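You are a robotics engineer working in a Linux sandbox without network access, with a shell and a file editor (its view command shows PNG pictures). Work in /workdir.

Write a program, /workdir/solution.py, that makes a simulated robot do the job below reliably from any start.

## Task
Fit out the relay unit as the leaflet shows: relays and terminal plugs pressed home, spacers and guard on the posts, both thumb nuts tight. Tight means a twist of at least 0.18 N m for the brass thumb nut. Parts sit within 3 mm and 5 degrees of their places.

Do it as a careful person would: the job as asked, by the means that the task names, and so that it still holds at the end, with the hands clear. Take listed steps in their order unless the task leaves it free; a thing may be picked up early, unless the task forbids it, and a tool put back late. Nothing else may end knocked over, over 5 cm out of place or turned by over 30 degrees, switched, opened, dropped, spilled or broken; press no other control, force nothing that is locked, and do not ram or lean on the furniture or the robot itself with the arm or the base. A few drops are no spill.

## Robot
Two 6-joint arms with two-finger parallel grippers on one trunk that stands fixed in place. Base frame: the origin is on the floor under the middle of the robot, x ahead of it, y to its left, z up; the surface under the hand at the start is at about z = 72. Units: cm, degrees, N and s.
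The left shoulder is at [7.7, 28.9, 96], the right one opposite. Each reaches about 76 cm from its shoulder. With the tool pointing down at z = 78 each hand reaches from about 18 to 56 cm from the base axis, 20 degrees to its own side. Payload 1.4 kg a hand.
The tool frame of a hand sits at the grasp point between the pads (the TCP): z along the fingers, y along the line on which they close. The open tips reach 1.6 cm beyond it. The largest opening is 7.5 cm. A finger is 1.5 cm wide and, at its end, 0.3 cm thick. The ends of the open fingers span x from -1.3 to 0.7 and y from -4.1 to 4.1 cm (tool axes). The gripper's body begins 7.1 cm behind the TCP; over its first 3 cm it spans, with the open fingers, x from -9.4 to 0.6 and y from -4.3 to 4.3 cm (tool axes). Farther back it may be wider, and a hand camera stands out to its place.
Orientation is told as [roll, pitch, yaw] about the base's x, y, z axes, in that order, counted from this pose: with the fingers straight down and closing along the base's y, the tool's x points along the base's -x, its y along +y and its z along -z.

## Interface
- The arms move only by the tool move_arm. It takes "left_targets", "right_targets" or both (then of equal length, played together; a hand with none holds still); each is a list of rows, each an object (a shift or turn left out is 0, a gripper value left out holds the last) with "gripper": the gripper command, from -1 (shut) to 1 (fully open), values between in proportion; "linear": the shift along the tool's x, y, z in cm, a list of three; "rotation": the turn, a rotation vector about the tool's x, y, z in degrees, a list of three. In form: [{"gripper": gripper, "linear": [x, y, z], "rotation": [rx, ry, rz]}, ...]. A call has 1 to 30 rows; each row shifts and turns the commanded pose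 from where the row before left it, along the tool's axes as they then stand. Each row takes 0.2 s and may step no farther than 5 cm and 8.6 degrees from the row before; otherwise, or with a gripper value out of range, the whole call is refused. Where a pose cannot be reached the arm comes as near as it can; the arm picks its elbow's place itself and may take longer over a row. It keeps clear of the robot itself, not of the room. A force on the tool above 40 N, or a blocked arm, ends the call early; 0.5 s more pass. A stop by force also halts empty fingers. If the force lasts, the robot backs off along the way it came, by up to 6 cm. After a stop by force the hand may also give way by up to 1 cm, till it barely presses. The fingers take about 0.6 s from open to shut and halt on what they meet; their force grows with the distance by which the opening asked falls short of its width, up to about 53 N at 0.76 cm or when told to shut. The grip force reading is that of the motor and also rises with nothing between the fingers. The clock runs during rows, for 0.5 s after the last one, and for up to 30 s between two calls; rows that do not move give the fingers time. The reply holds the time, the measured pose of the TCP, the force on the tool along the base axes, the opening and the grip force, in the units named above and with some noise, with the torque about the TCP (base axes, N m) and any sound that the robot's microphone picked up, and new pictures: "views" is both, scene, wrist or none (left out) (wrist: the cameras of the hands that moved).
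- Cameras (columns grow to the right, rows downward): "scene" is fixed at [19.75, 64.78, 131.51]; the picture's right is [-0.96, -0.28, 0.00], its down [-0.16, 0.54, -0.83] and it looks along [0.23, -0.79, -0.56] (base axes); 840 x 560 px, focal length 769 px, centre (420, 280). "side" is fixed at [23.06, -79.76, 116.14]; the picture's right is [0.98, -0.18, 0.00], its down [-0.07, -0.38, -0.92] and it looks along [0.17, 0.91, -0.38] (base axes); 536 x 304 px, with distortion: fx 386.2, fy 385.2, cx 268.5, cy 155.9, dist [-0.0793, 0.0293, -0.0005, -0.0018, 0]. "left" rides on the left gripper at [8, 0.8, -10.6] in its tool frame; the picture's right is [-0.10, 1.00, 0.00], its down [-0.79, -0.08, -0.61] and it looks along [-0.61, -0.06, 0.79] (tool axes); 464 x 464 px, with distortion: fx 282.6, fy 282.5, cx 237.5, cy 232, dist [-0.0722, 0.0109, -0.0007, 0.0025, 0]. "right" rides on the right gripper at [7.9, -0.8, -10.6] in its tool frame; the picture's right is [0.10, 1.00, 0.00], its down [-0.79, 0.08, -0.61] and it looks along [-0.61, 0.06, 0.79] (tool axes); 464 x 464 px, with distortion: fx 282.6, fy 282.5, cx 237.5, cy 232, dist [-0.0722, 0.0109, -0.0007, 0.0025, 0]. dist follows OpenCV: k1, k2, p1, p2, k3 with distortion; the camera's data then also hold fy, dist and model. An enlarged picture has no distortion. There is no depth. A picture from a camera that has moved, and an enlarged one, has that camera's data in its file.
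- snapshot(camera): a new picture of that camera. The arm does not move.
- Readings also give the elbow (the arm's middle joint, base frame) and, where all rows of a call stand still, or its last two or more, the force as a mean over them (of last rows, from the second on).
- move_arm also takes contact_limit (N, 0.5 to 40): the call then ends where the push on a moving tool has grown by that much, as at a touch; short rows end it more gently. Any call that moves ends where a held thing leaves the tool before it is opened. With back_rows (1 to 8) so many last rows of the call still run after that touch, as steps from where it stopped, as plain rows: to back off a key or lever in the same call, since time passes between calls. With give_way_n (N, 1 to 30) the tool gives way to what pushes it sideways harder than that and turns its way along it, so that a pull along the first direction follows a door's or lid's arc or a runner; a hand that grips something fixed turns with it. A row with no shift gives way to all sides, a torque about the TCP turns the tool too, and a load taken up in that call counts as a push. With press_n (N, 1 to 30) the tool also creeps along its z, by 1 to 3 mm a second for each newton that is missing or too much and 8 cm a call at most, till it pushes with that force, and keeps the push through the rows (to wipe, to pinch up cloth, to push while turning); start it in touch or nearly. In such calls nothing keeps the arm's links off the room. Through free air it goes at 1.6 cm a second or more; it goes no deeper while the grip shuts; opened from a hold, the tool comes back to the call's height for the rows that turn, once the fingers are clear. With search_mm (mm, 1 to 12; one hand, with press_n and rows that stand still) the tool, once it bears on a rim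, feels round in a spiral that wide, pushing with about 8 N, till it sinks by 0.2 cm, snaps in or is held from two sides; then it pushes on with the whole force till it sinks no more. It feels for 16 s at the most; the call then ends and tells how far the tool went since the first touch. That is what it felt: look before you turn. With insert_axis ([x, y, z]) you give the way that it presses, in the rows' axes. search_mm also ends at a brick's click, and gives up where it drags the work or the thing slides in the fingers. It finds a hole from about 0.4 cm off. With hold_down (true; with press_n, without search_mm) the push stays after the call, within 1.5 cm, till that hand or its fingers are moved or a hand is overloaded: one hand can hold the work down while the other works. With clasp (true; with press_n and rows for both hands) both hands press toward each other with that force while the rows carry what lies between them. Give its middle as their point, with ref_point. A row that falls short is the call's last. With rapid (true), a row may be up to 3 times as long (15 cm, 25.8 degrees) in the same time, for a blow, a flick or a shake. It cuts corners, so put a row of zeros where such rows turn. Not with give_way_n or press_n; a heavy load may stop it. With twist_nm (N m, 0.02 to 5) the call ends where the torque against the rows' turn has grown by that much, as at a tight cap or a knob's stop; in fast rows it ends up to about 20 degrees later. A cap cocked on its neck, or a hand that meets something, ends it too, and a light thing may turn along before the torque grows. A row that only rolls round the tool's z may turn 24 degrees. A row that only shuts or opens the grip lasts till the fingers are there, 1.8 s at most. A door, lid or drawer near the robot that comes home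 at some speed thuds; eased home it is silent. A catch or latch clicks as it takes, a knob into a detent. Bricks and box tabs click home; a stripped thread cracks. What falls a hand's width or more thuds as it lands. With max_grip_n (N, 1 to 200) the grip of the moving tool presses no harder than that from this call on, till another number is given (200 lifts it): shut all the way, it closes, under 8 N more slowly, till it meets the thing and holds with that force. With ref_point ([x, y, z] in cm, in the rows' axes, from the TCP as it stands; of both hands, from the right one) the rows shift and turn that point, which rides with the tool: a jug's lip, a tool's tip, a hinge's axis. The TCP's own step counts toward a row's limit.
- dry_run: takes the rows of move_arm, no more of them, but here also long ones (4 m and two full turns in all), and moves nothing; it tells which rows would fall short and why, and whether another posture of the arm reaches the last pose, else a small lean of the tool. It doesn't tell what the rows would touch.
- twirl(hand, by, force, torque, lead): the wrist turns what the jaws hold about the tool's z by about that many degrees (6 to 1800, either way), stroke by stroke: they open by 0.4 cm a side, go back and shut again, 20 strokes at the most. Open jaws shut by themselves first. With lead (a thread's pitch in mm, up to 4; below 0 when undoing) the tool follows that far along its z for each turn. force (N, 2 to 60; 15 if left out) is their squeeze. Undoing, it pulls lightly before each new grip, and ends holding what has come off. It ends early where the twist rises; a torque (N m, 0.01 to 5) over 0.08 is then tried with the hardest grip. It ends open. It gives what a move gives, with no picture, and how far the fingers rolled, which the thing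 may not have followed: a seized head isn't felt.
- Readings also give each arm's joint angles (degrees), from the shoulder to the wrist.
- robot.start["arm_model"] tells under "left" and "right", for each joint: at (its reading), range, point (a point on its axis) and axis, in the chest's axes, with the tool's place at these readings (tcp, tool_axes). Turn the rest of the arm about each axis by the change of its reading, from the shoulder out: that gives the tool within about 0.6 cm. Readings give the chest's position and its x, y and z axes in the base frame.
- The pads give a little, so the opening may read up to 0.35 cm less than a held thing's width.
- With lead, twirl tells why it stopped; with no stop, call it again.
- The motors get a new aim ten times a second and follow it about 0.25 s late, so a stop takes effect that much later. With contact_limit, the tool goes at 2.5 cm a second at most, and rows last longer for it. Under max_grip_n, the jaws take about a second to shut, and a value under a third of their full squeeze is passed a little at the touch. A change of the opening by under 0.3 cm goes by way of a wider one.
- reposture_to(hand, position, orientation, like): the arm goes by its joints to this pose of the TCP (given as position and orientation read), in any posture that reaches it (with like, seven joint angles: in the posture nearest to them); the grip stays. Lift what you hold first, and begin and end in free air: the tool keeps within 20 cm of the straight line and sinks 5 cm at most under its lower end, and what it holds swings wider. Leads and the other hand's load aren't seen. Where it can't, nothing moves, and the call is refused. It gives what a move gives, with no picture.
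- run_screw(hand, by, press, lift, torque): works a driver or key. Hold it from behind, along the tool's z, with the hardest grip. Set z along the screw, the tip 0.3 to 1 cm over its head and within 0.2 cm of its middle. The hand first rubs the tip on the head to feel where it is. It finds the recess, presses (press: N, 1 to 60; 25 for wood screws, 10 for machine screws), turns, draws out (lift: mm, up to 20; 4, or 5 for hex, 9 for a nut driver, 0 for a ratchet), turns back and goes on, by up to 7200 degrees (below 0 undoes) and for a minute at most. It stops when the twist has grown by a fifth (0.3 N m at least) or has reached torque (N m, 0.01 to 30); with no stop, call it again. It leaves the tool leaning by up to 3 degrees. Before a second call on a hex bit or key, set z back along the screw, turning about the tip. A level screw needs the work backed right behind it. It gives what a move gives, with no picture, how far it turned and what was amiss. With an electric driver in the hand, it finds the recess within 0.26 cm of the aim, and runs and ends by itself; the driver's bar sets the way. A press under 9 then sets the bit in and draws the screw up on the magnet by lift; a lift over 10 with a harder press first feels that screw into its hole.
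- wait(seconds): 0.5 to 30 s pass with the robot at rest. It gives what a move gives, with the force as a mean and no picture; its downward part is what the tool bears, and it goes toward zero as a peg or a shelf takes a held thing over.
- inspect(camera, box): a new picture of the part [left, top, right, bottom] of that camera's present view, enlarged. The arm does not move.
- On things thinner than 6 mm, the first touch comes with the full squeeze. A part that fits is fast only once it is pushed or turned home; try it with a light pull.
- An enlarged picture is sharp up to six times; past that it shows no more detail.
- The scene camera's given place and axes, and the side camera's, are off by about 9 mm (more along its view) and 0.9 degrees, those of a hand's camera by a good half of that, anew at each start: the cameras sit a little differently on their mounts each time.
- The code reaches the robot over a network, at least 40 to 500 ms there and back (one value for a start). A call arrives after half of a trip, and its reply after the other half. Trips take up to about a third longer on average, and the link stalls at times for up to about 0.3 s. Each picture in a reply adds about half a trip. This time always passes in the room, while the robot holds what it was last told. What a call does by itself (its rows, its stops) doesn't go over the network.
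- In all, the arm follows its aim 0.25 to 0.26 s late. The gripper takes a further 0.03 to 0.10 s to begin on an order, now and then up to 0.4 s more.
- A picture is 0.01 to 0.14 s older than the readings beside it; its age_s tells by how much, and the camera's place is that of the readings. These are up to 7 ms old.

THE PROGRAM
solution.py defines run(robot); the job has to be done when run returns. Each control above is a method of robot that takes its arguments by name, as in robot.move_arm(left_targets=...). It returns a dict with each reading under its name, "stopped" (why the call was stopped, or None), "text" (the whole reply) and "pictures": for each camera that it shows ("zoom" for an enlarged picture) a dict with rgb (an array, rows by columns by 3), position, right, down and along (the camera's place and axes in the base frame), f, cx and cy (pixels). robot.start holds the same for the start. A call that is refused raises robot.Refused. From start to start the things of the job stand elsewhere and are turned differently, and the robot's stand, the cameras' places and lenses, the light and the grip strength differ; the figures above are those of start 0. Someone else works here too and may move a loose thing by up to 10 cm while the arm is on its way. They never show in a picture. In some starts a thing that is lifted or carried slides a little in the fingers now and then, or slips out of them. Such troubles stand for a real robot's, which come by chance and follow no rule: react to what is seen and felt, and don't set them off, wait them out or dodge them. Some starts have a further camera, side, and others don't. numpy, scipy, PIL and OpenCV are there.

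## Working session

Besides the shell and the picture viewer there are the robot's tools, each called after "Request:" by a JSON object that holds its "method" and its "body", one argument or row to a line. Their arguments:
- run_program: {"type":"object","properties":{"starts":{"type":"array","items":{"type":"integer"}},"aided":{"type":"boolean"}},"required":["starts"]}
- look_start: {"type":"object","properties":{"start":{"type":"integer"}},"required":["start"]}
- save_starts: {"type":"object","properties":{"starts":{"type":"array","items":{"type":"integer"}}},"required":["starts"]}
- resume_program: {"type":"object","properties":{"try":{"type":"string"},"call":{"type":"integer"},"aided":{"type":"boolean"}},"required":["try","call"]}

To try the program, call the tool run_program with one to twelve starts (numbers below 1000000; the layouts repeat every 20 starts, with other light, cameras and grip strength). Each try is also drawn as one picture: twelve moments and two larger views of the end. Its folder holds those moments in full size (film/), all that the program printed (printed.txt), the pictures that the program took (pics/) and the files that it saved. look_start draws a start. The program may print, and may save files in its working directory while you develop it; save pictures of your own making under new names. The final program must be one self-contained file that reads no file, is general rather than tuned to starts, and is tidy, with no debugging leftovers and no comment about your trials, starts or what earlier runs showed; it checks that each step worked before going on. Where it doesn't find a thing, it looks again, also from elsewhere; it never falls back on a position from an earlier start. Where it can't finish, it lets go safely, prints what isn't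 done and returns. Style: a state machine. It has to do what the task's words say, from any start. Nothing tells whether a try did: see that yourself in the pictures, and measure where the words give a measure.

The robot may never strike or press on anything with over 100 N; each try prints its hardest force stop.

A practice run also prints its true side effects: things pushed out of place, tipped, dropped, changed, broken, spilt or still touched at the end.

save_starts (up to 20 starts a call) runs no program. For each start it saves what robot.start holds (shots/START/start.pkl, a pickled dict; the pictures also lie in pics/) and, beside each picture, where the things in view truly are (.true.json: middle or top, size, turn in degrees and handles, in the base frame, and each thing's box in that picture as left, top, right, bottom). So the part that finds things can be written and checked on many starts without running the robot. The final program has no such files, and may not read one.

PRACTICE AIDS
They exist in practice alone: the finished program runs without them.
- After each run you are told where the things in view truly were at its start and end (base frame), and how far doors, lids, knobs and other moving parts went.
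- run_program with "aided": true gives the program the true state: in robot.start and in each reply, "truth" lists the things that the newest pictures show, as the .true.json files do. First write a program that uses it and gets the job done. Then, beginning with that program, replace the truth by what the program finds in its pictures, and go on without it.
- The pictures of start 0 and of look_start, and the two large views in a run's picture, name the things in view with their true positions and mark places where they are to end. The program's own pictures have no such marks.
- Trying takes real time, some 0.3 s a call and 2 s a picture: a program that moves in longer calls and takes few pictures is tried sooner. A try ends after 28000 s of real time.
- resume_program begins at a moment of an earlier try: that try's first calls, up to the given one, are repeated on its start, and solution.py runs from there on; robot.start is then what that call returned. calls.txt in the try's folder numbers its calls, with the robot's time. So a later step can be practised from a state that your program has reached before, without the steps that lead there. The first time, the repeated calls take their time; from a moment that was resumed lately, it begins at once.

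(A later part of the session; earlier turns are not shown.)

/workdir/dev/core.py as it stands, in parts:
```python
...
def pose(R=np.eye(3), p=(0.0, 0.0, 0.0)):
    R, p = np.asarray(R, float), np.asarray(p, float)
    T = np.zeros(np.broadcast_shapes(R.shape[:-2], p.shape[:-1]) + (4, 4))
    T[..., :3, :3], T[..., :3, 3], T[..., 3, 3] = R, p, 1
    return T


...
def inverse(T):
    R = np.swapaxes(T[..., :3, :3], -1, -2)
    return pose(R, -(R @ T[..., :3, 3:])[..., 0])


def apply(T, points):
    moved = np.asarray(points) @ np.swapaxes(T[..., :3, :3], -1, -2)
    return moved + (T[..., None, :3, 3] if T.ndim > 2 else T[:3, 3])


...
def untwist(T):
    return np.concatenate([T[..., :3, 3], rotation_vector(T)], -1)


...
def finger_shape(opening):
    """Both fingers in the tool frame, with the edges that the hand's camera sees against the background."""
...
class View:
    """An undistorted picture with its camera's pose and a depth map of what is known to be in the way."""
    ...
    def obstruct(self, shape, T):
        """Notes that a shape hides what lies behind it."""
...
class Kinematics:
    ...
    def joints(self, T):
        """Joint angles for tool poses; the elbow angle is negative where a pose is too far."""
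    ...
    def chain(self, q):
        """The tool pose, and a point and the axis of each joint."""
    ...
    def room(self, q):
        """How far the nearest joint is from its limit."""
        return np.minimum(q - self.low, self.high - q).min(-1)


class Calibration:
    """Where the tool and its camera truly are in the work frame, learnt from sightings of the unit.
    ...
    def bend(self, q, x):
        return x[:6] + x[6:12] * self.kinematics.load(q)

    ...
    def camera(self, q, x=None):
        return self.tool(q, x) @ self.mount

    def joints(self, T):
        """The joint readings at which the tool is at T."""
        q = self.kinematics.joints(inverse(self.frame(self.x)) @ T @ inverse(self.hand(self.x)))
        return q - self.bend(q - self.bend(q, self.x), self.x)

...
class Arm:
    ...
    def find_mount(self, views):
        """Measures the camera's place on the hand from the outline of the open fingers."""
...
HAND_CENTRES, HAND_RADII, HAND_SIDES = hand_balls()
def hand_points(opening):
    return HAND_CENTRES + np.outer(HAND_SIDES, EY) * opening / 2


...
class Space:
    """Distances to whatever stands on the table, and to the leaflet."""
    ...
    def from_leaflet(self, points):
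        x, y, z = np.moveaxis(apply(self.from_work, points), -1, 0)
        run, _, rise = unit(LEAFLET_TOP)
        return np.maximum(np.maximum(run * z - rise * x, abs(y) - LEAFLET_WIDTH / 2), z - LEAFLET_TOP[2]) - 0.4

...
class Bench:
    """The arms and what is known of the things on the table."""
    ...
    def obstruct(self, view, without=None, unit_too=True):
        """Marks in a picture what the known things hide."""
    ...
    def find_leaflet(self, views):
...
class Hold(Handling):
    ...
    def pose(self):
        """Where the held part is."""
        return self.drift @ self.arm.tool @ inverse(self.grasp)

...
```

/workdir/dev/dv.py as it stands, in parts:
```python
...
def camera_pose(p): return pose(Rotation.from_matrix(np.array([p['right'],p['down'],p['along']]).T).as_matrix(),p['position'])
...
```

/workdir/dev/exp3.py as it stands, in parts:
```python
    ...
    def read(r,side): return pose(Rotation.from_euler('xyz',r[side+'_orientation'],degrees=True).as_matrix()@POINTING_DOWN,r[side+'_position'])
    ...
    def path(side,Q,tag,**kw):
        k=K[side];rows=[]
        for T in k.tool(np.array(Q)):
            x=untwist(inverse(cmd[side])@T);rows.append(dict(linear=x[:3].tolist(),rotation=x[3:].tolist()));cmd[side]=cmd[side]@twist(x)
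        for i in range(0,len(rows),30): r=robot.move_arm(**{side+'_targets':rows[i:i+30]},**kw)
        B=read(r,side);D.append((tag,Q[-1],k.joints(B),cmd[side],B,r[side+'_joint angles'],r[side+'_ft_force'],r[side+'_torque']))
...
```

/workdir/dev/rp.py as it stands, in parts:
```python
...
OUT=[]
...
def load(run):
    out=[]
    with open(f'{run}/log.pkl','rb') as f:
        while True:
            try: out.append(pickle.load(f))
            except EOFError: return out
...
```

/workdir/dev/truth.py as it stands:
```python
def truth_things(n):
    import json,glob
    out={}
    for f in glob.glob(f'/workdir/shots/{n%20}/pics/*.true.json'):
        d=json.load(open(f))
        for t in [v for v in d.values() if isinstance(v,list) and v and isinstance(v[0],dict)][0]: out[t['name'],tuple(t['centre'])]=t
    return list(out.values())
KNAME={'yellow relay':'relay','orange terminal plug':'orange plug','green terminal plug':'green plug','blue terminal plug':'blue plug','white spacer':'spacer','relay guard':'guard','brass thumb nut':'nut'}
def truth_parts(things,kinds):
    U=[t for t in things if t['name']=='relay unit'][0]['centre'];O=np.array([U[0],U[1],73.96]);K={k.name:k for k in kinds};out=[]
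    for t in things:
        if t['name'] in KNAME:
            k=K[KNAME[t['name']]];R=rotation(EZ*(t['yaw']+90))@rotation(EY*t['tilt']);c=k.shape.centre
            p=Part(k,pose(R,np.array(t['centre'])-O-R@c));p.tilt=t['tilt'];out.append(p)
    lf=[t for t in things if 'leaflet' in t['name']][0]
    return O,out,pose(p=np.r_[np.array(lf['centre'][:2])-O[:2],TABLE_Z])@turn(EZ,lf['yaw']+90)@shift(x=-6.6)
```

View /workdir/view/a.png

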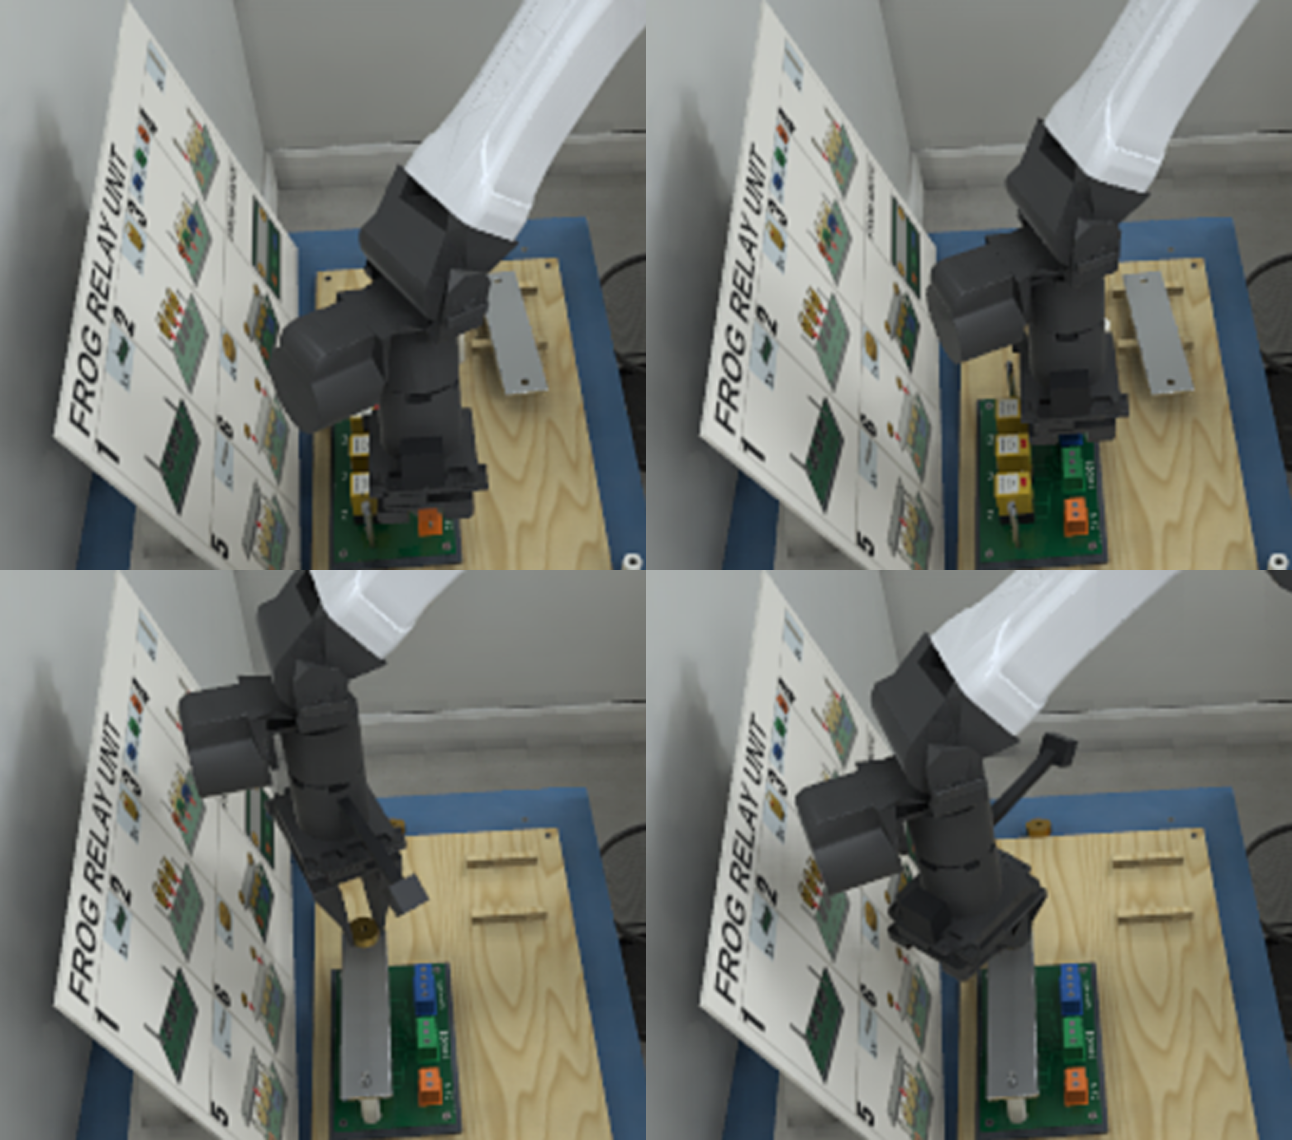

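```bash
cd /workdir && cat dev/t27.py; sed -n 1,30p dev/dv.py; cat dev/build.py; ls shots/15 shots/15/pics; cat shots/15/pics/*scene.true.json | head -c 3000; awk '{print $4}' runs/027_start235/calls.txt | sort | uniq -c; ls runs/027_start235/pics | tail -4
```

```text
"offline: first listing from the calibration pictures"
from rp import *
import numpy as np,cv2
exec(open('truth.py').read())
class R:
    start=pickle.load(open('/workdir/shots/1/start.pkl','rb'))
def views_of(run):
    V=[];n=[l for l in open(run+'/out.txt')]
    last=max(int(l.split()[1]) for l in n[:[i for i,l in enumerate(n) if l.startswith('leaflet')][0]] if l.startswith('pic '))
    with open(f'{run}/log.pkl','rb') as f:
        while True:
            l=pickle.load(f)
            if l['kind']=='pic':
                if l['n']>last: break
                V.append(view_of(l))
            if l['kind']=='unit': V[-1].T=l['camera']
    return V
runs=[r for g in sys.argv[1].split(',') for r in sorted(glob.glob('../runs/'+g)) if os.path.exists(r+'/out.txt') and 'leaflet [' in open(r+'/out.txt').read()]
for run in runs:
    n=int(re.search(r'start(\d+)',run).group(1));b=Bench(R());V=views_of(run)
    O,parts,L=truth_parts(truth_things(n),b.kinds);OUT.clear();t=time.process_time()
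    b.find_leaflet(V);s='%s L%s %s cpu %.1f'%(run[8:],(untwist(b.leaflet)-untwist(L))[[0,1,5]],OUT[-1][-19:],time.process_time()-t)
    if len(sys.argv)>2:
        Finder(b).list_parts(V);left=list(b.parts);bad=[]
        for p in parts:
            c=[q for q in left if q.kind is p.kind]
            q=min(c,key=lambda q:norm(q.centre-p.centre),default=None)
            d=norm(q.centre-p.centre) if q else 99
            if d<5: left.remove(q)
            if d>0.9: bad.append('%s %s'%(p.kind.name,'MISSED' if d>5 else q.centre-p.centre))
        s+=' | off: '+', '.join(bad)+' | extra: '+', '.join('%s %s'%(q.kind.name,q.centre.round(0)) for q in left)+' cpu %.1f'%(time.process_time()-t)
    print(s,OUT[0] if os.environ.get("V") else "",flush=True)
from core import *
import pickle,time,json,glob
np.set_printoptions(precision=2,suppress=True,linewidth=220,formatter={'float':lambda x:f'{x:.2f}'})
def draw(shape,view,T,im=None,col=(0,0,255),k=1):
    if im is None: im=cv2.resize(view.rgb[:,:,::-1],None,fx=k,fy=k,interpolation=cv2.INTER_CUBIC)
    o=Outline(shape,[view],T)
    if o.views:
        for u in (view.pixels(apply(T,o.points))+0.5)*k: cv2.rectangle(im,(int(u[0]),int(u[1])),(int(u[0])+1,int(u[1])+1),col,-1)
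    return im
def sheet(ims,cols,size,out='/workdir/view/a.png',labels=None):
    ims=[cv2.resize(i,(size,int(size*i.shape[0]/i.shape[1])),interpolation=cv2.INTER_AREA) for i in ims]
    for i,l in zip(ims,labels or []):
        for n,t in enumerate(str(l).split('\n')): cv2.putText(i,t,(2,12+13*n),0,0.42,(0,0,0),3);cv2.putText(i,t,(2,12+13*n),0,0.42,(255,255,255),1)
    h=max(i.shape[0] for i in ims);ims=[np.pad(i,((0,h-i.shape[0]),(0,0),(0,0))) for i in ims]
    while len(ims)%cols: ims.append(ims[0]*0)
    cv2.imwrite(out,np.vstack([np.hstack(ims[i:i+cols]) for i in range(0,len(ims),cols)]))
def camera_pose(p): return pose(Rotation.from_matrix(np.array([p['right'],p['down'],p['along']]).T).as_matrix(),p['position'])
def read_pose(r,side): return pose(Rotation.from_euler('xyz',r[side+'_orientation'],degrees=True).as_matrix()@POINTING_DOWN,r[side+'_position'])
def load(run):
    out=[]
    with open(f'{run}/log.pkl','rb') as f:
        while True:
            try: out.append(pickle.load(f))
            except EOFError: return out
def view_of(l,T=None):
    v=View(dict(rgb=cv2.imdecode(l['png'],1),f=l['f'],cx=l['c'][0]+.5,cy=l['c'][1]+.5),l['T'] if T is None else T,l['grey']);v.n=l['n'];return v
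import glob,sys,os,re
os.chdir('/workdir')
src=''.join(open(f).read() for f in sorted(glob.glob('src/*.py')))
open('dev/core.py','w').write(src)
if 'final' in sys.argv:
    open('solution.py','w').write(re.sub(r'(?m)^ *say\(.*\n','',src))
elif len(sys.argv)>1:
    open('solution.py','w').write(src+''.join('\n\n'+open(f).read() for f in sys.argv[1:]))
shots/15:
pics
start.pkl

shots/15/pics:
000_left.json
000_left.png
000_left.true.json
000_right.json
000_right.png
000_right.true.json
000_scene.json
000_scene.png
000_scene.true.json
000_side.json
000_side.png
000_side.true.json
{"time_s": 0.0, "things": [{"name": "white spacer", "centre": [25.6, 1.0, 74.4], "size": [1.4, 1.4, 4.9], "yaw": 29.0, "tilt": 0, "foot_top_z": [72.0, 76.9], "box": [351, 308, 364, 346]}, {"name": "white spacer", "centre": [37.4, -23.1, 75.3], "size": [1.4, 1.4, 4.9], "yaw": -65.0, "tilt": 0, "foot_top_z": [72.9, 77.8], "box": [530, 387, 546, 430]}, {"name": "relay guard", "centre": [32.4, -24.3, 74.6], "size": [16.0, 3.8, 1.1], "yaw": -85.0, "tilt": 6, "foot_top_z": [73.3, 76.0], "box": [449, 378, 565, 494]}, {"name": "yellow relay", "centre": [31.5, -10.7, 75.0], "size": [2.1, 2.7, 4.2], "yaw": -81.0, "tilt": 0, "foot_top_z": [72.9, 77.1], "box": [425, 341, 453, 382]}, {"name": "yellow relay", "centre": [24.0, -15.0, 73.0], "size": [2.1, 2.7, 4.2], "yaw": 174.0, "tilt": 90, "foot_top_z": [72.0, 74.1], "box": [375, 396, 415, 435]}, {"name": "yellow relay", "centre": [33.0, -2.8, 75.0], "size": [2.1, 2.7, 4.2], "yaw": -58.0, "tilt": 0, "foot_top_z": [72.9, 77.1], "box": [410, 305, 434, 343]}, {"name": "orange terminal plug", "centre": [43.3, -23.3, 73.9], "size": [2.1, 1.5, 2.0], "yaw": -84.0, "tilt": 0, "foot_top_z": [72.9, 74.9], "box": [570, 391, 594, 419]}, {"name": "green terminal plug", "centre":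 [38.6, 4.5, 73.9], "size": [2.9, 1.5, 2.0], "yaw": 85.0, "tilt": 0, "foot_top_z": [72.9, 74.9], "box": [428, 283, 446, 307]}, {"name": "blue terminal plug", "centre": [31.3, 4.5, 73.9], "size": [3.8, 1.5, 2.0], "yaw": 144.0, "tilt": 0, "foot_top_z": [72.9, 74.9], "box": [373, 297, 403, 317]}, {"name": "brass thumb nut", "centre": [42.9, -36.3, 72.8], "size": [2.6, 2.6, 1.3], "yaw": -91.0, "tilt": 18, "foot_top_z": [71.8, 73.9], "box": [641, 477, 669, 505]}, {"name": "brass thumb nut", "centre": [39.4, -27.2, 73.5], "size": [2.6, 2.6, 1.3], "yaw": 93.0, "tilt": 0, "foot_top_z": [72.9, 74.2], "box": [561, 426, 586, 449]}, {"name": "relay unit leaflet", "centre": [58.7, -17.9, 86.5], "size": [42.0, 13.6, 29.0], "yaw": -88.0, "tilt": 0, "foot_top_z": [72.0, 101.0], "box": [521, 84, 840, 485]}, {"name": "relay unit", "centre": [43.7, -10.3, 76.7], "size": [17.0, 10.6, 7.7], "yaw": -90.0, "tilt": 0, "foot_top_z": [72.9, 80.6], "box": [456, 268, 599, 398]}]}    378 inspect
    647 move_arm
997_zoom.json
997_zoom.png
998_zoom.json
998_zoom.png
```

```bash
cd /workdir/dev && cat truth.py && python3 build.py && cat > t29.py <<'E'
"final-build run: clearance to the true leaflet at each picture pose"
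from rp import *
import re
exec(open('truth.py').read())
run=sys.argv[1];n=int(re.search(r'start(\d+)',run).group(1))
class R:
    start=pickle.load(open('/workdir/shots/%d/start.pkl'%(n%20),'rb'))
b=Bench(R())
O,parts,L=truth_parts(truth_things(n),b.kinds)
calls=[l.split() for l in open(run+'/calls.txt')];ins=[(int(c[0]),float(c[1])) for c in calls if c[3]=='inspect']
js=sorted(glob.glob(run+'/pics/*zoom.json'),key=lambda f:int(os.path.basename(f).split('_')[0]))
print(len(js),len(ins),'L',untwist(L))
sp=Space([],L)
for (c,t),f in zip(ins,js):
    cam=camera_pose(json.load(open(f)));best=None
    for arm in b.arms:
        p=json.load(open(run+'/pics/000_%s.json'%arm.side))
        tool=cam@inverse(arm.calibration.mount);q=arm.kinematics.joints(tool)
        x=Calibration.USUAL.copy();x[12:15]=0
        # base-frame pose with usual sag, then into the work frame
        qq=q+arm.calibration.bend(q,x);T,J,A=arm.kinematics.chain(qq)
        W=pose(p=-O) if np.ndim(O)==1 else inverse(O)
        balls=apply(W@T,hand_points(7.5));d=sp.from_leaflet(balls)-HAND_RADII;k=d.argmin()
        m=sp.from_leaflet(apply(W,J[4]+7*A[4]))-3.5
        if arm.side=='right' or t<60 and 0: print(c,t,os.path.basename(f)[:3],arm.side,'tcp',(W@T)[:3,3],'q',q.round(0),'hand %.1f at %s motor %.1f'%(d[k],HAND_CENTRES[k].round(1),m),'room %.0f'%arm.kinematics.room(q))
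E
python3 t29.py ../runs/027_start235 > a.txt; head -1 a.txt; awk '$2>440 && $2<700' a.txt | cut -c1-170
```

```text
def truth_things(n):
    import json,glob
    out={}
    for f in glob.glob(f'/workdir/shots/{n%20}/pics/*.true.json'):
        d=json.load(open(f))
        for t in [v for v in d.values() if isinstance(v,list) and v and isinstance(v[0],dict)][0]: out[t['name'],tuple(t['centre'])]=t
    return list(out.values())
KNAME={'yellow relay':'relay','orange terminal plug':'orange plug','green terminal plug':'green plug','blue terminal plug':'blue plug','white spacer':'spacer','relay guard':'guard','brass thumb nut':'nut'}
def truth_parts(things,kinds):
    U=[t for t in things if t['name']=='relay unit'][0]['centre'];O=np.array([U[0],U[1],73.96]);K={k.name:k for k in kinds};out=[]
    for t in things:
        if t['name'] in KNAME:
            k=K[KNAME[t['name']]];R=rotation(EZ*(t['yaw']+90))@rotation(EY*t['tilt']);c=k.shape.centre
            p=Part(k,pose(R,np.array(t['centre'])-O-R@c));p.tilt=t['tilt'];out.append(p)
    lf=[t for t in things if 'leaflet' in t['name']][0]
    return O,out,pose(p=np.r_[np.array(lf['centre'][:2])-O[:2],TABLE_Z])@turn(EZ,lf['yaw']+90)@shift(x=-6.6)
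378 378 L [8.40 -7.83 -1.96 0.00 0.00 2.00]Traceback (most recent call last):
  File "/workdir/dev/t29.py", line 15, in <module>
    cam=camera_pose(json.load(open(f)));best=None
        ^^^^^^^^^^^
NameError: name 'camera_pose' is not defined
```

```bash
cd /workdir/dev && cat rp.py | head -20; sed -i 's/^from rp import \*/from rp import *\ndef camera_pose(p): return pose(Rotation.from_matrix(np.array([p["right"],p["down"],p["along"]]).T).as_matrix(),p["position"])/' t29.py; python3 t29.py ../runs/027_start235 > a.txt; head -1 a.txt; awk '$2>440 && $2<700' a.txt | cut -c1-170
```

```text
"offline: restore checkpoints, serve logged pictures"
import sys,os,re,glob,pickle,time
G={'__name__':'sol'};os.makedirs('/tmp/rp',exist_ok=True);here=os.getcwd();src=open('core.py').read()+open('hook.py').read();os.chdir('/tmp/rp');exec(src,G);os.chdir(here)
globals().update({k:v for k,v in G.items() if not k.startswith('__')})
OUT=[]
G['say']=lambda *a:OUT.append(' '.join(map(str,a)))
def load(run):
    out=[]
    with open(f'{run}/log.pkl','rb') as f:
        while True:
            try: out.append(pickle.load(f))
            except EOFError: return out
def view_of(l):
    v=View(dict(rgb=cv2.imdecode(l['png'],1),f=l['f'],cx=l['c'][0]+.5,cy=l['c'][1]+.5),l['T'],l['grey']);v.n=l['n'];v.obstruct(finger_shape(l['width']),l['tool']);return v
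def serve(arm,P,ns):
    ns=list(ns);arm.q,arm.width=P[ns[0]]['q'],P[ns[0]]['width']
    arm.look=lambda *a:view_of(P[ns.pop(0)])
def job_of(run,n):
    job=pickle.load(open(f'{run}/cp{n}.pkl','rb'))[1][0];b=job.bench
    new={k.name:k for k in list_kinds()}
378 378 L [8.40 -7.83 -1.96 0.00 0.00 2.00]Traceback (most recent call last):
  File "/workdir/dev/t29.py", line 16, in <module>
    cam=camera_pose(json.load(open(f)));best=None
                    ^^^^
NameError: name 'json' is not defined. Did you forget to import 'json'?
```

```bash
cd /workdir/dev && sed -i 's/^import re$/import re,json/' t29.py; python3 t29.py ../runs/027_start235 > a.txt; head -1 a.txt; awk '$2>440 && $2<700' a.txt | cut -c1-170 | awk '{k=$6$7$8; if(k!=p)print; p=k}'
```

```text
378 378 L [8.40 -7.83 -1.96 0.00 0.00 2.00]
219 442.4 256 right tcp [-1.23 -13.49 3.16] q [6.00 54.00 93.00 -40.00 23.00 -85.00] hand 6.3 at [0.60 -0.20 1.60] motor 7.9 room 33
221 447.2 258 right tcp [-4.18 4.84 5.05] q [33.00 53.00 85.00 -46.00 19.00 -50.00] hand 9.2 at [0.60 -0.20 1.60] motor 12.2 room 58
224 450.9 262 right tcp [-3.78 5.04 4.27] q [33.00 51.00 85.00 -47.00 19.00 -50.00] hand 8.5 at [0.60 -0.20 1.60] motor 11.5 room 59
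228 455.4 266 right tcp [-3.73 4.88 3.49] q [32.00 51.00 86.00 -50.00 20.00 -50.00] hand 8.2 at [0.60 -0.20 1.60] motor 11.3 room 61
232 461.8 270 right tcp [-3.68 5.00 2.95] q [32.00 50.00 86.00 -50.00 20.00 -50.00] hand 7.9 at [0.60 -0.20 1.60] motor 10.9 room 62
236 466.2 274 right tcp [-3.68 4.99 2.84] q [32.00 50.00 86.00 -50.00 20.00 -50.00] hand 7.8 at [0.60 -0.20 1.60] motor 10.8 room 62
242 474.6 280 right tcp [-3.84 4.87 3.42] q [33.00 50.00 85.00 -48.00 19.00 -50.00] hand 8.2 at [0.60 -0.20 1.60] motor 11.2 room 60
243 475.1 282 right tcp [-3.84 4.88 3.42] q [33.00 50.00 85.00 -48.00 19.00 -50.00] hand 8.2 at [0.60 -0.20 1.60] motor 11.2 room 60
246 481.0 285 right tcp [-3.96 5.13 2.80] q [33.00 49.00 85.00 -49.00 19.00 -50.00] hand 8.1 at [0.60 -0.20 1.60] motor 10.9 room 61
250 485.4 289 right tcp [-3.94 5.04 2.56] q [33.00 49.00 85.00 -49.00 19.00 -50.00] hand 8.0 at [0.60 -0.20 1.60] motor 10.8 room 61
259 498.7 298 right tcp [-4.04 5.01 4.58] q [33.00 52.00 84.00 -45.00 19.00 -51.00] hand 8.9 at [0.60 -0.20 1.60] motor 11.8 room 57
260 499.3 299 right tcp [-4.04 5.01 4.59] q [33.00 52.00 84.00 -45.00 19.00 -51.00] hand 8.9 at [0.60 -0.20 1.60] motor 11.8 room 57
262 502.5 302 right tcp [-5.95 13.67 8.32] q [45.00 46.00 64.00 -31.00 13.00 -41.00] hand 11.9 at [0.60 -0.20 1.60] motor 15.6 room 43
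264 507.1 304 right tcp [-7.33 15.05 8.34] q [47.00 47.00 65.00 -32.00 -8.00 49.00] hand 12.6 at [-9.50 2.40 -5.20] motor 17.2 room 43
266 511.8 306 right tcp [-14.57 -7.85 16.71] q [25.00 77.00 94.00 -13.00 2.00 3.00] hand 19.4 at [-9.50 -2.40 -5.20] motor 20.9 room 25
268 515.1 308 right tcp [-13.82 -22.56 16.74] q [-9.00 80.00 98.00 -13.00 2.00 3.00] hand 19.6 at [-9.50 2.40 -5.20] motor 20.2 room 25
270 517.9 310 right tcp [-2.29 -18.82 16.14] q [-0.00 61.00 71.00 -12.00 2.00 4.00] hand 10.1 at [-9.50 2.40 -5.20] motor 10.9 room 24
272 521.0 312 right tcp [6.14 -28.57 16.31] q [-10.00 44.00 43.00 -4.00 5.00 -42.00] hand 2.5 at [-9.50 -2.40 -5.20] motor 5.8 room 16
274 524.7 314 right tcp [1.02 -8.45 16.10] q [15.00 50.00 53.00 -6.00 2.00 3.00] hand 6.3 at [-9.50 -2.40 -5.20] motor 7.6 room 17
277 536.5 318 right tcp [-16.88 1.32 15.61] q [37.00 76.00 94.00 -14.00 -1.00 78.00] hand 20.9 at [-9.50 2.40 -5.20] motor 24.0 room 26
279 539.8 320 right tcp [-14.04 14.52 15.77] q [50.00 39.00 37.00 9.00 1.00 46.00] hand 18.9 at [-9.50 2.40 -5.20] motor 19.6 room 2
281 542.8 322 right tcp [-2.72 11.62 15.14] q [38.00 19.00 -2.00 23.00 -3.00 56.00] hand 7.8 at [-9.50 2.40 -5.20] motor 10.5 room -11
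283 545.9 324 right tcp [-3.44 12.89 11.13] q [41.00 -6.00 -46.00 41.00 -7.00 92.00] hand 8.1 at [-9.50 2.40 -5.20] motor 12.3 room -46
285 549.5 326 right tcp [-3.76 1.65 14.18] q [32.00 60.00 74.00 -21.00 -13.00 57.00] hand 10.8 at [-9.50 2.40 -5.20] motor 15.6 room 33
287 559.4 329 right tcp [-9.18 8.55 7.10] q [46.00 49.00 72.00 -10.00 -11.00 152.00] hand 14.7 at [0.60 0.20 1.60] motor 18.0 room -34
289 563.8 331 right tcp [-10.43 7.27 7.27] q [44.00 58.00 87.00 -36.00 -12.00 58.00] hand 14.1 at [-9.50 2.40 -5.20] motor 19.1 room 48
292 578.8 334 right tcp [-9.97 8.85 4.04] q [52.00 39.00 64.00 -21.00 -5.00 -41.00] hand 13.9 at [-0.60 -0.20 1.60] motor 17.1 room 33
300 593.3 343 right tcp [-9.92 8.71 3.06] q [52.00 38.00 65.00 -22.00 -4.00 -41.00] hand 13.5 at [-0.60 -0.20 1.60] motor 16.6 room 34
302 601.1 345 right tcp [-3.24 0.36 5.59] q [19.00 58.00 98.00 -46.00 12.00 115.00] hand 8.8 at [0.60 0.20 1.60] motor 11.1 room 3
305 604.4 348 right tcp [-3.14 0.19 4.87] q [19.00 57.00 98.00 -47.00 12.00 115.00] hand 8.4 at [0.60 0.20 1.60] motor 10.5 room 3
309 609.2 352 right tcp [-2.99 0.30 4.25] q [19.00 56.00 98.00 -49.00 13.00 115.00] hand 8.0 at [0.60 0.20 1.60] motor 10.3 room 3
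313 615.6 356 right tcp [-3.13 0.40 3.63] q [19.00 55.00 99.00 -50.00 13.00 115.00] hand 7.9 at [0.60 0.20 1.60] motor 10.1 room 3
314 616.2 357 right tcp [-3.13 0.40 3.64] q [19.00 55.00 99.00 -50.00 13.00 115.00] hand 7.9 at [0.60 0.20 1.60] motor 10.1 room 3
317 620.2 360 right tcp [-3.21 0.34 3.35] q [19.00 55.00 99.00 -51.00 13.00 115.00] hand 7.8 at [0.60 0.20 1.60] motor 10.1 room 3
325 632.0 369 right tcp [-3.14 0.38 5.46] q [19.00 58.00 98.00 -47.00 13.00 115.00] hand 8.6 at [0.60 0.20 1.60] motor 10.9 room 3
326 632.6 370 right tcp [-3.14 0.39 5.46] q [19.00 58.00 98.00 -47.00 13.00 115.00] hand 8.6 at [0.60 0.20 1.60] motor 10.9 room 3
329 642.9 373 right tcp [-13.11 13.36 9.06] q [52.00 56.00 80.00 -36.00 13.00 -42.00] hand 18.7 at [0.60 -2.40 -5.20] motor 22.7 room 48
331 647.1 375 right tcp [-14.67 14.44 9.00] q [54.00 58.00 84.00 -41.00 -5.00 34.00] hand 18.3 at [-9.50 -2.40 -5.20] motor 24.8 room 53
333 652.7 377 right tcp [-13.50 15.66 4.71] q [52.00 48.00 77.00 -32.00 -7.00 93.00] hand 14.4 at [-9.50 2.40 -5.20] motor 20.1 room 25
341 667.5 386 right tcp [-13.44 15.27 3.43] q [52.00 46.00 77.00 -33.00 -8.00 93.00] hand 13.8 at [-9.50 2.40 -5.20] motor 19.5 room 25
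343 673.6 388 right tcp [-4.14 -4.97 5.39] q [25.00 58.00 93.00 -41.00 11.00 -60.00] hand 9.7 at [-0.60 -0.20 1.60] motor 11.9 room 52
346 677.5 391 right tcp [-3.58 -4.57 4.24] q [25.00 56.00 93.00 -44.00 10.00 -60.00] hand 8.7 at [-0.60 -0.20 1.60] motor 11.3 room 56
350 682.6 395 right tcp [-3.82 -4.66 3.50] q [25.00 55.00 93.00 -45.00 10.00 -60.00] hand 8.6 at [-0.60 -0.20 1.60] motor 11.1 room 57
354 689.0 399 right tcp [-3.81 -4.64 2.70] q [25.00 54.00 94.00 -46.00 10.00 -60.00] hand 8.2 at [-0.60 -0.20 1.60] motor 10.8 room 58
358 693.3 404 right tcp [-3.85 -4.65 2.50] q [25.00 54.00 94.00 -47.00 10.00 -59.00] hand 8.2 at [-0.60 -0.20 1.60] motor 10.7 room 58
```

```bash
cd /workdir && cp solution.py /tmp/final_027.py && cp -r src /tmp/src_027 && cat > solution.py <<'E'
import cv2
def run(robot):
    for cam in ('scene','side'):
        try:
            r=robot.snapshot(camera=cam)
            print(r['text'][:900])
        except robot.Refused as e: print(e)
E
sed -n 266,276p runs/027_start235/calls.txt
```

```text
266 511.8 s inspect
267 514.7 s move_arm
268 515.1 s inspect
269 517.5 s move_arm
270 517.9 s inspect
271 520.6 s move_arm
272 521.0 s inspect
273 524.3 s move_arm
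274 524.7 s inspect
275 529.2 s move_arm
276 536.2 s move_arm
```

Request:
{"method": "resume_program", "body": {
  "try": "027_start235",
  "call": 272
}}

```text
start 235: the program ran to its end; ended at 522 s after 2 calls; force stops 0; side effects: none; picture: runs/028_start235/film.png
truly, at the start (base frame, cm): white spacer middle [25.6, 1.0, 74.4], turned 29.0 degrees; white spacer middle [37.4, -23.1, 75.3], turned -65.0 degrees; relay guard middle [32.4, -24.3, 74.6], turned -85.0 degrees; yellow relay middle [31.5, -10.7, 75.0], turned -81.0 degrees; yellow relay middle [24.0, -15.0, 73.0], turned 174.0 degrees; yellow relay middle [33.0, -2.8, 75.0], turned -58.0 degrees; orange terminal plug middle [43.3, -23.3, 73.9], turned -84.0 degrees; green terminal plug middle [38.6, 4.5, 73.9], turned 85.0 degrees; blue terminal plug middle [31.3, 4.5, 73.9], turned 144.0 degrees; brass thumb nut middle [42.9, -36.3, 72.8], turned -91.0 degrees; brass thumb nut middle [39.4, -27.2, 73.5], turned 93.0 degrees; relay unit middle [43.7, -10.3, 76.7], turned -90.0 degrees; relay unit leaflet middle [58.7, -17.8, 86.5], turned -88.0 degrees
truly, at the end (base frame, cm): white spacer middle [25.6, 1.0, 74.4], turned 29.0 degrees; white spacer middle [37.4, -23.1, 75.3], turned -65.0 degrees; relay guard middle [32.4, -24.3, 74.6], turned -85.0 degrees; yellow relay middle [45.5, -10.3, 76.5], turned -90.0 degrees; yellow relay middle [45.5, -14.0, 76.5], turned -90.0 degrees; yellow relay middle [45.5, -6.6, 76.5], turned -90.0 degrees; orange terminal plug middle [40.8, -5.3, 75.1], turned -89.0 degrees; green terminal plug middle [35.2, -1.6, 73.9], turned 99.0 degrees; blue terminal plug middle [31.3, 4.5, 73.9], turned 144.0 degrees; brass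 thumb nut middle [42.9, -36.3, 72.8], turned -91.0 degrees; brass thumb nut middle [39.4, -27.2, 73.5], turned 93.0 degrees; relay unit leaflet middle [59.0, -18.0, 86.5], turned -87.0 degrees; relay unit middle [43.7, -10.3, 76.7], turned -90.0 degrees
taken
taken
```

```bash
cd /workdir && cp /tmp/final_027.py solution.py && ls runs/028_start235/pics runs/028_start235/film && python3 - <<'E'
import cv2,glob,numpy as np
fs=sorted(glob.glob('runs/028_start235/pics/*.png'))
print(fs)
sc=cv2.imread([f for f in fs if 'scene' in f][-1]);sd=cv2.imread([f for f in fs if 'side' in f][-1])
sd=cv2.resize(sd,None,fx=sc.shape[1]/sd.shape[1]*1.4,fy=sc.shape[1]/sd.shape[1]*1.4,interpolation=cv2.INTER_CUBIC)
sc=cv2.resize(sc,(sd.shape[1],int(sc.shape[0]*sd.shape[1]/sc.shape[1])))
cv2.imwrite('view/a.png',np.vstack([sc,sd]))
E
```

```text
runs/028_start235/film:
00_0s.png
01_26s.png
02_56s.png
03_89s.png
04_116s.png
05_151s.png
06_188s.png
07_237s.png
08_309s.png
09_362s.png
10_451s.png
11_522s.png

runs/028_start235/pics:
313_zoom.json
313_zoom.png
314_scene.json
314_scene.png
315_side.json
315_side.png
['runs/028_start235/pics/313_zoom.png', 'runs/028_start235/pics/314_scene.png', 'runs/028_start235/pics/315_side.png']
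```

View /workdir/view/a.png

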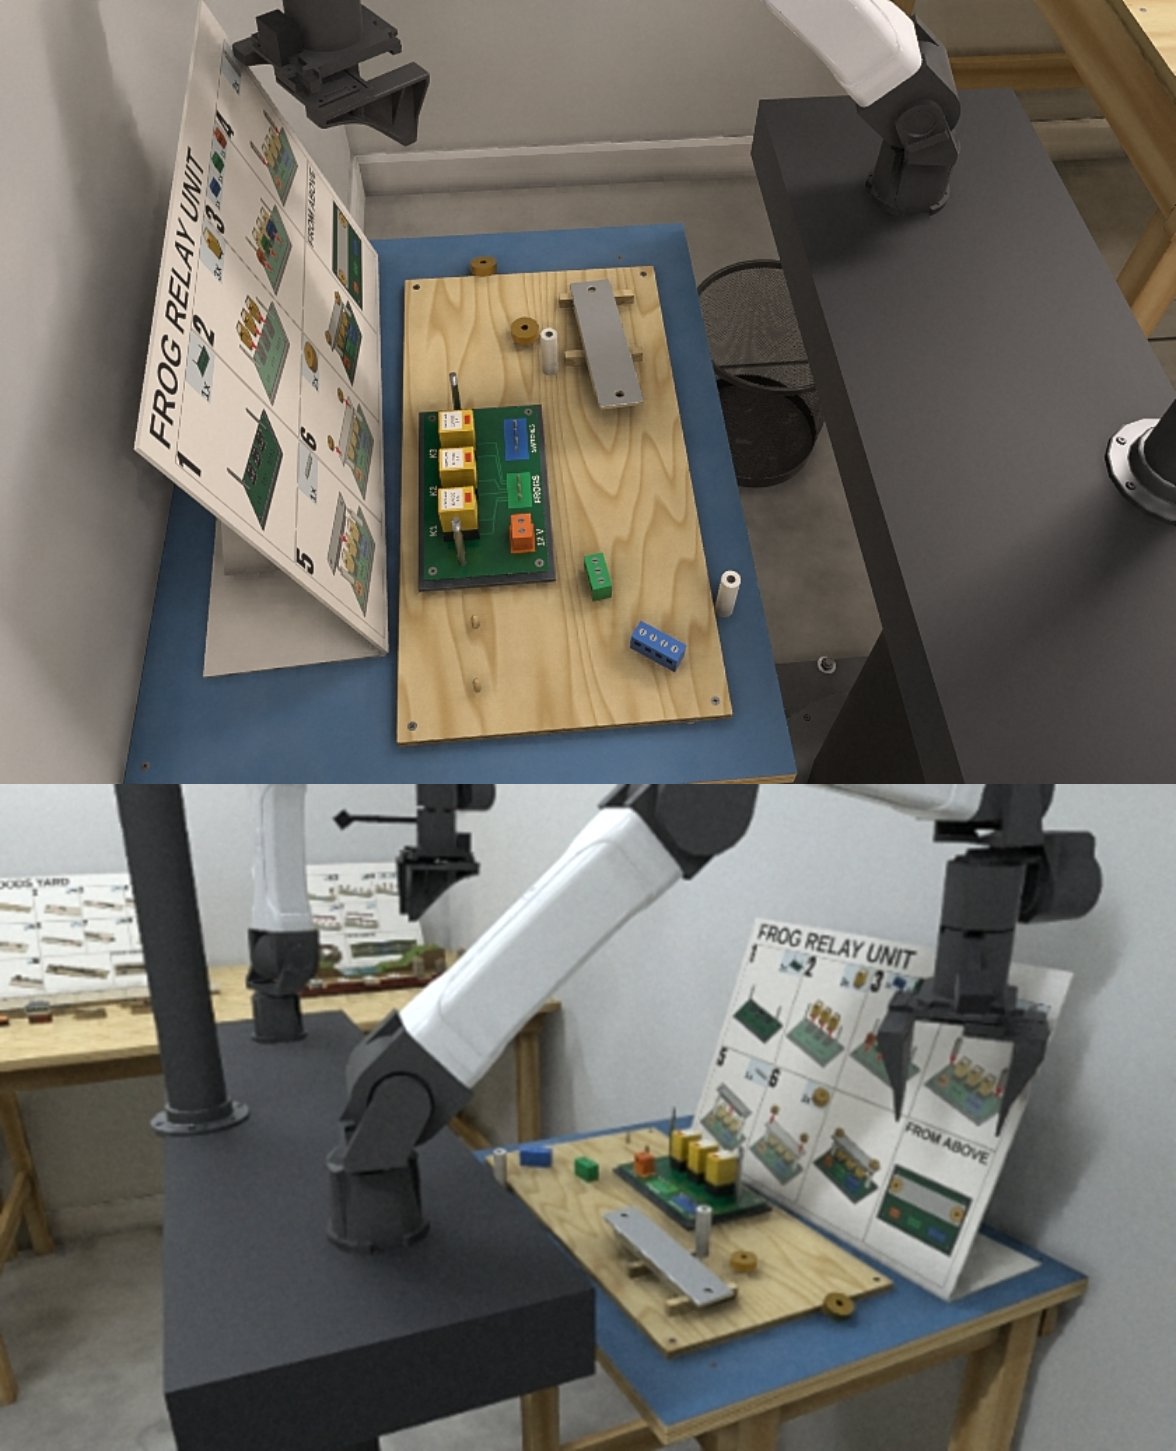

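```bash
cd /workdir && cat > solution.py <<'E'
def run(robot):
    r=robot.wait(seconds=0.5)
    print(r['text'][:1200])
E
```

```text
(no output)
```

Request:
{"method": "resume_program", "body": {
  "try": "027_start235",
  "call": 270
}}

```text
start 235: the program ran to its end; ended at 520 s after 1 calls; force stops 0; side effects: none; picture: runs/029_start235/film.png
truly, at the start (base frame, cm): white spacer middle [25.6, 1.0, 74.4], turned 29.0 degrees; white spacer middle [37.4, -23.1, 75.3], turned -65.0 degrees; relay guard middle [32.4, -24.3, 74.6], turned -85.0 degrees; yellow relay middle [31.5, -10.7, 75.0], turned -81.0 degrees; yellow relay middle [24.0, -15.0, 73.0], turned 174.0 degrees; yellow relay middle [33.0, -2.8, 75.0], turned -58.0 degrees; orange terminal plug middle [43.3, -23.3, 73.9], turned -84.0 degrees; green terminal plug middle [38.6, 4.5, 73.9], turned 85.0 degrees; blue terminal plug middle [31.3, 4.5, 73.9], turned 144.0 degrees; brass thumb nut middle [42.9, -36.3, 72.8], turned -91.0 degrees; brass thumb nut middle [39.4, -27.2, 73.5], turned 93.0 degrees; relay unit middle [43.7, -10.3, 76.7], turned -90.0 degrees; relay unit leaflet middle [58.7, -17.8, 86.5], turned -88.0 degrees
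truly, at the end (base frame, cm): white spacer middle [25.6, 1.0, 74.4], turned 29.0 degrees; white spacer middle [37.4, -23.1, 75.3], turned -65.0 degrees; relay guard middle [32.4, -24.3, 74.6], turned -85.0 degrees; yellow relay middle [45.5, -10.3, 76.5], turned -90.0 degrees; yellow relay middle [45.5, -14.0, 76.5], turned -90.0 degrees; yellow relay middle [45.5, -6.6, 76.5], turned -90.0 degrees; orange terminal plug middle [40.8, -5.3, 75.1], turned -89.0 degrees; green terminal plug middle [35.2, -1.6, 73.9], turned 99.0 degrees; blue terminal plug middle [31.3, 4.5, 73.9], turned 144.0 degrees; brass thumb nut middle [42.9, -36.3, 72.8], turned -91.0 degrees; brass thumb nut middle [39.4, -27.2, 73.5], turned 93.0 degrees; relay unit leaflet middle [58.7, -17.8, 86.5], turned -88.0 degrees; relay unit middle [43.7, -10.3, 76.7], turned -90.0 degrees
clock: 519.4
left_position: [27.21, 43.01, 100.11]
left_orientation: [-0.1, -0.2, -4.9]
left_ft_force: [0.0, 0.7, -0.5]
left_mean force: [-0.21, 0.14, -0.04]
left_torque: [0.02, 0.03, 0.0]
left_gripper_width: 7.49
left_finger_force: 0.1
left_joint angles: [-26.4, 2.9, 0.0, 96.8, 80.2, 89.8, -31.2]
left_elbow: [8.98, 31.52, 122.4]
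right_position: [41.83, -29.03, 90.39]
right_orientation: [2.3, -1.4, -4.0]
right_ft_force: [-2.3, -1.3, -0.3]
right_mean force: [-1.68, -0.46, -0.26]
right_torque: [-0.02, -0.01, 0.01]
right_gripper_width: 7.45
right_finger_force: 0.1
right_joint angles: [0.1, 28.9, 0.0, 85.4, 64.1, 87.8, 4.1]
right_elbow: [20.8, -30.01, 119.09]
chest position: [-0.0, 0.0, 96.01]
chest axes: [[1.0, 0.0, 0.0], [0.0, 1.0, 0.0], [0.0, 0.0, 1.0]]
```

```bash
cd /workdir && cp /tmp/final_027.py solution.py; grep -n "def survey" -A24 src/g2_finder.py
```

```text
110:    def survey(self, round_number=0):
111-        """Looks over the whole table with both arms, from other angles in each round."""
112-        bench, views = self.bench, []
113-        turned = (0, 35, -35)[round_number % 3]
114-        for arm in sorted(bench.arms, key=lambda arm: arm is not bench.active):
115-            bench.use(arm)
116-            space = bench.space()
117-            for x, y, yaw, lean in ((-13, 4, -30, -5), (-12, 19, 10, -5), (1, 15, 0, 0), (10, 22, -40, 5), (4, 4, -20, 0)):
118-                point = np.array([x, y * arm.sign - 3, -1.0])
119-                tool, _ = bench.viewpoint(arm, point, 30, (yaw + turned) * arm.sign, lean, space)
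120-                if tool is not None:
121-                    bench.travel(arm, tool, arm.OPEN, space=space)
122-                    views.append(arm.look())
123-        return views
124-
125-    def fuse(self, shape, views, T):
126-        """Fits a pose in each picture alone, since the cameras are not placed exactly, and averages the fits."""
127-        centre = apply(T, shape.centre)
128-        twists = spread(T, centre, np.eye(3), [0.2] * 3, [4] * 3)
129-        slack = spread(T, centre, np.eye(3), [0.08] * 3, [0.4] * 3)
130-        fits = [refit(shape, [view], T, twists, 5, 50) for view in views]
131-        weights = [np.linalg.inv(np.linalg.inv(fit.information + 1e-4 * np.eye(6)) + slack @ slack.T) * fit.support ** 2
132-                   for fit in fits]
133-        pull = sum(W @ untwist(inverse(T) @ fit.T) for W, fit in zip(weights, fits))
134-        T = T @ twist(np.linalg.solve(sum(weights) + np.linalg.inv(twists @ twists.T), pull))
```

```bash
cd /workdir && cmp solution.py /tmp/final_027.py && echo same && ls runs | tail -3 && ls runs/028_start235/pics && cat runs/027_start235/pics/312_zoom.json && cat runs/028_start235/pics/314_scene.json runs/028_start235/pics/315_side.json
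```

```text
same
027_start259
028_start235
029_start235
313_zoom.json
313_zoom.png
314_scene.json
314_scene.png
315_side.json
315_side.png
{"position": [42.83, -44.6, 100.26], "right": [-0.6192, 0.7852, -0.0127], "down": [0.5481, 0.4436, 0.709], "along": [0.5623, 0.4321, -0.7051], "f": 255.4, "cx": 238.9, "cy": 231.2, "age_s": 0.032}{"position": [40.99, 35.92, 147.01], "right": [-0.9959, 0.09, 0.0], "down": [0.0707, 0.7816, -0.6197], "along": [-0.0558, -0.6172, -0.7848], "f": 769.3, "cx": 420.0, "cy": 280.0, "age_s": 0.072}{"position": [-3.39, -83.86, 113.65], "right": [0.9075, -0.4201, 0.0], "down": [-0.1435, -0.3099, -0.9399], "along": [0.3949, 0.8529, -0.3415], "f": 386.2, "cx": 268.5, "cy": 155.9, "fy": 385.2, "dist": [-0.0793, 0.0293, -0.0005, -0.0018, 0], "model": "radial", "age_s": 0.076}
```

```bash
cd /workdir/dev && cat > t30.py <<'E'
"final-build run: redo the calibration and the leaflet fit from its saved pictures"
from rp import *
import re,json,cv2
exec(open('truth.py').read())
def camera_pose(p): return pose(Rotation.from_matrix(np.array([p["right"],p["down"],p["along"]]).T).as_matrix(),p["position"])
def pic(f):
    p=json.load(open(f));p['rgb']=cv2.imread(f[:-4]+'png')[:,:,::-1].copy();return p
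run=sys.argv[1];n=int(re.search(r'start(\d+)',run).group(1))
class R:
    start=pickle.load(open('/workdir/shots/%d/start.pkl'%n,'rb'))
b=Bench(R())
O,parts,L=truth_parts(truth_things(n),b.kinds)
js=sorted(glob.glob(run+'/pics/*zoom.json'),key=lambda f:int(os.path.basename(f).split('_')[0]))
V=[]
for arm,fs in zip(b.arms,(js[:7],js[7:14])):
    m0=arm.calibration.mount;vs=[]
    for k,f in enumerate(fs):
        p=pic(f);arm.q=arm.kinematics.joints(camera_pose(p)@inverse(m0));arm.width=7.5
        v=View(p,arm.calibration.camera(arm.q),arm.grey);v.n=k;v.obstruct(finger_shape(7.5),arm.tool)
        (b.search_unit if k==0 else b.sight_unit)(arm,v);vs.append(v)
    arm.find_mount(vs);V+=vs;arm.m0=m0
b.find_leaflet(V);print('\n'.join(OUT));print('true',untwist(L),'est',untwist(b.leaflet))
pickle.dump((b.leaflet,L,O,[(a.calibration.x,a.calibration.mount,a.m0) for a in b.arms]),open('/tmp/t30.pkl','wb'))
E
```

```text
(no output)
```

Request:
{"method": "save_starts", "body": {
  "starts": [235]
}}

```text
shots/235: start.pkl, pics/000_scene.true.json, pics/000_right.true.json, pics/000_left.true.json, pics/000_side.true.json
```

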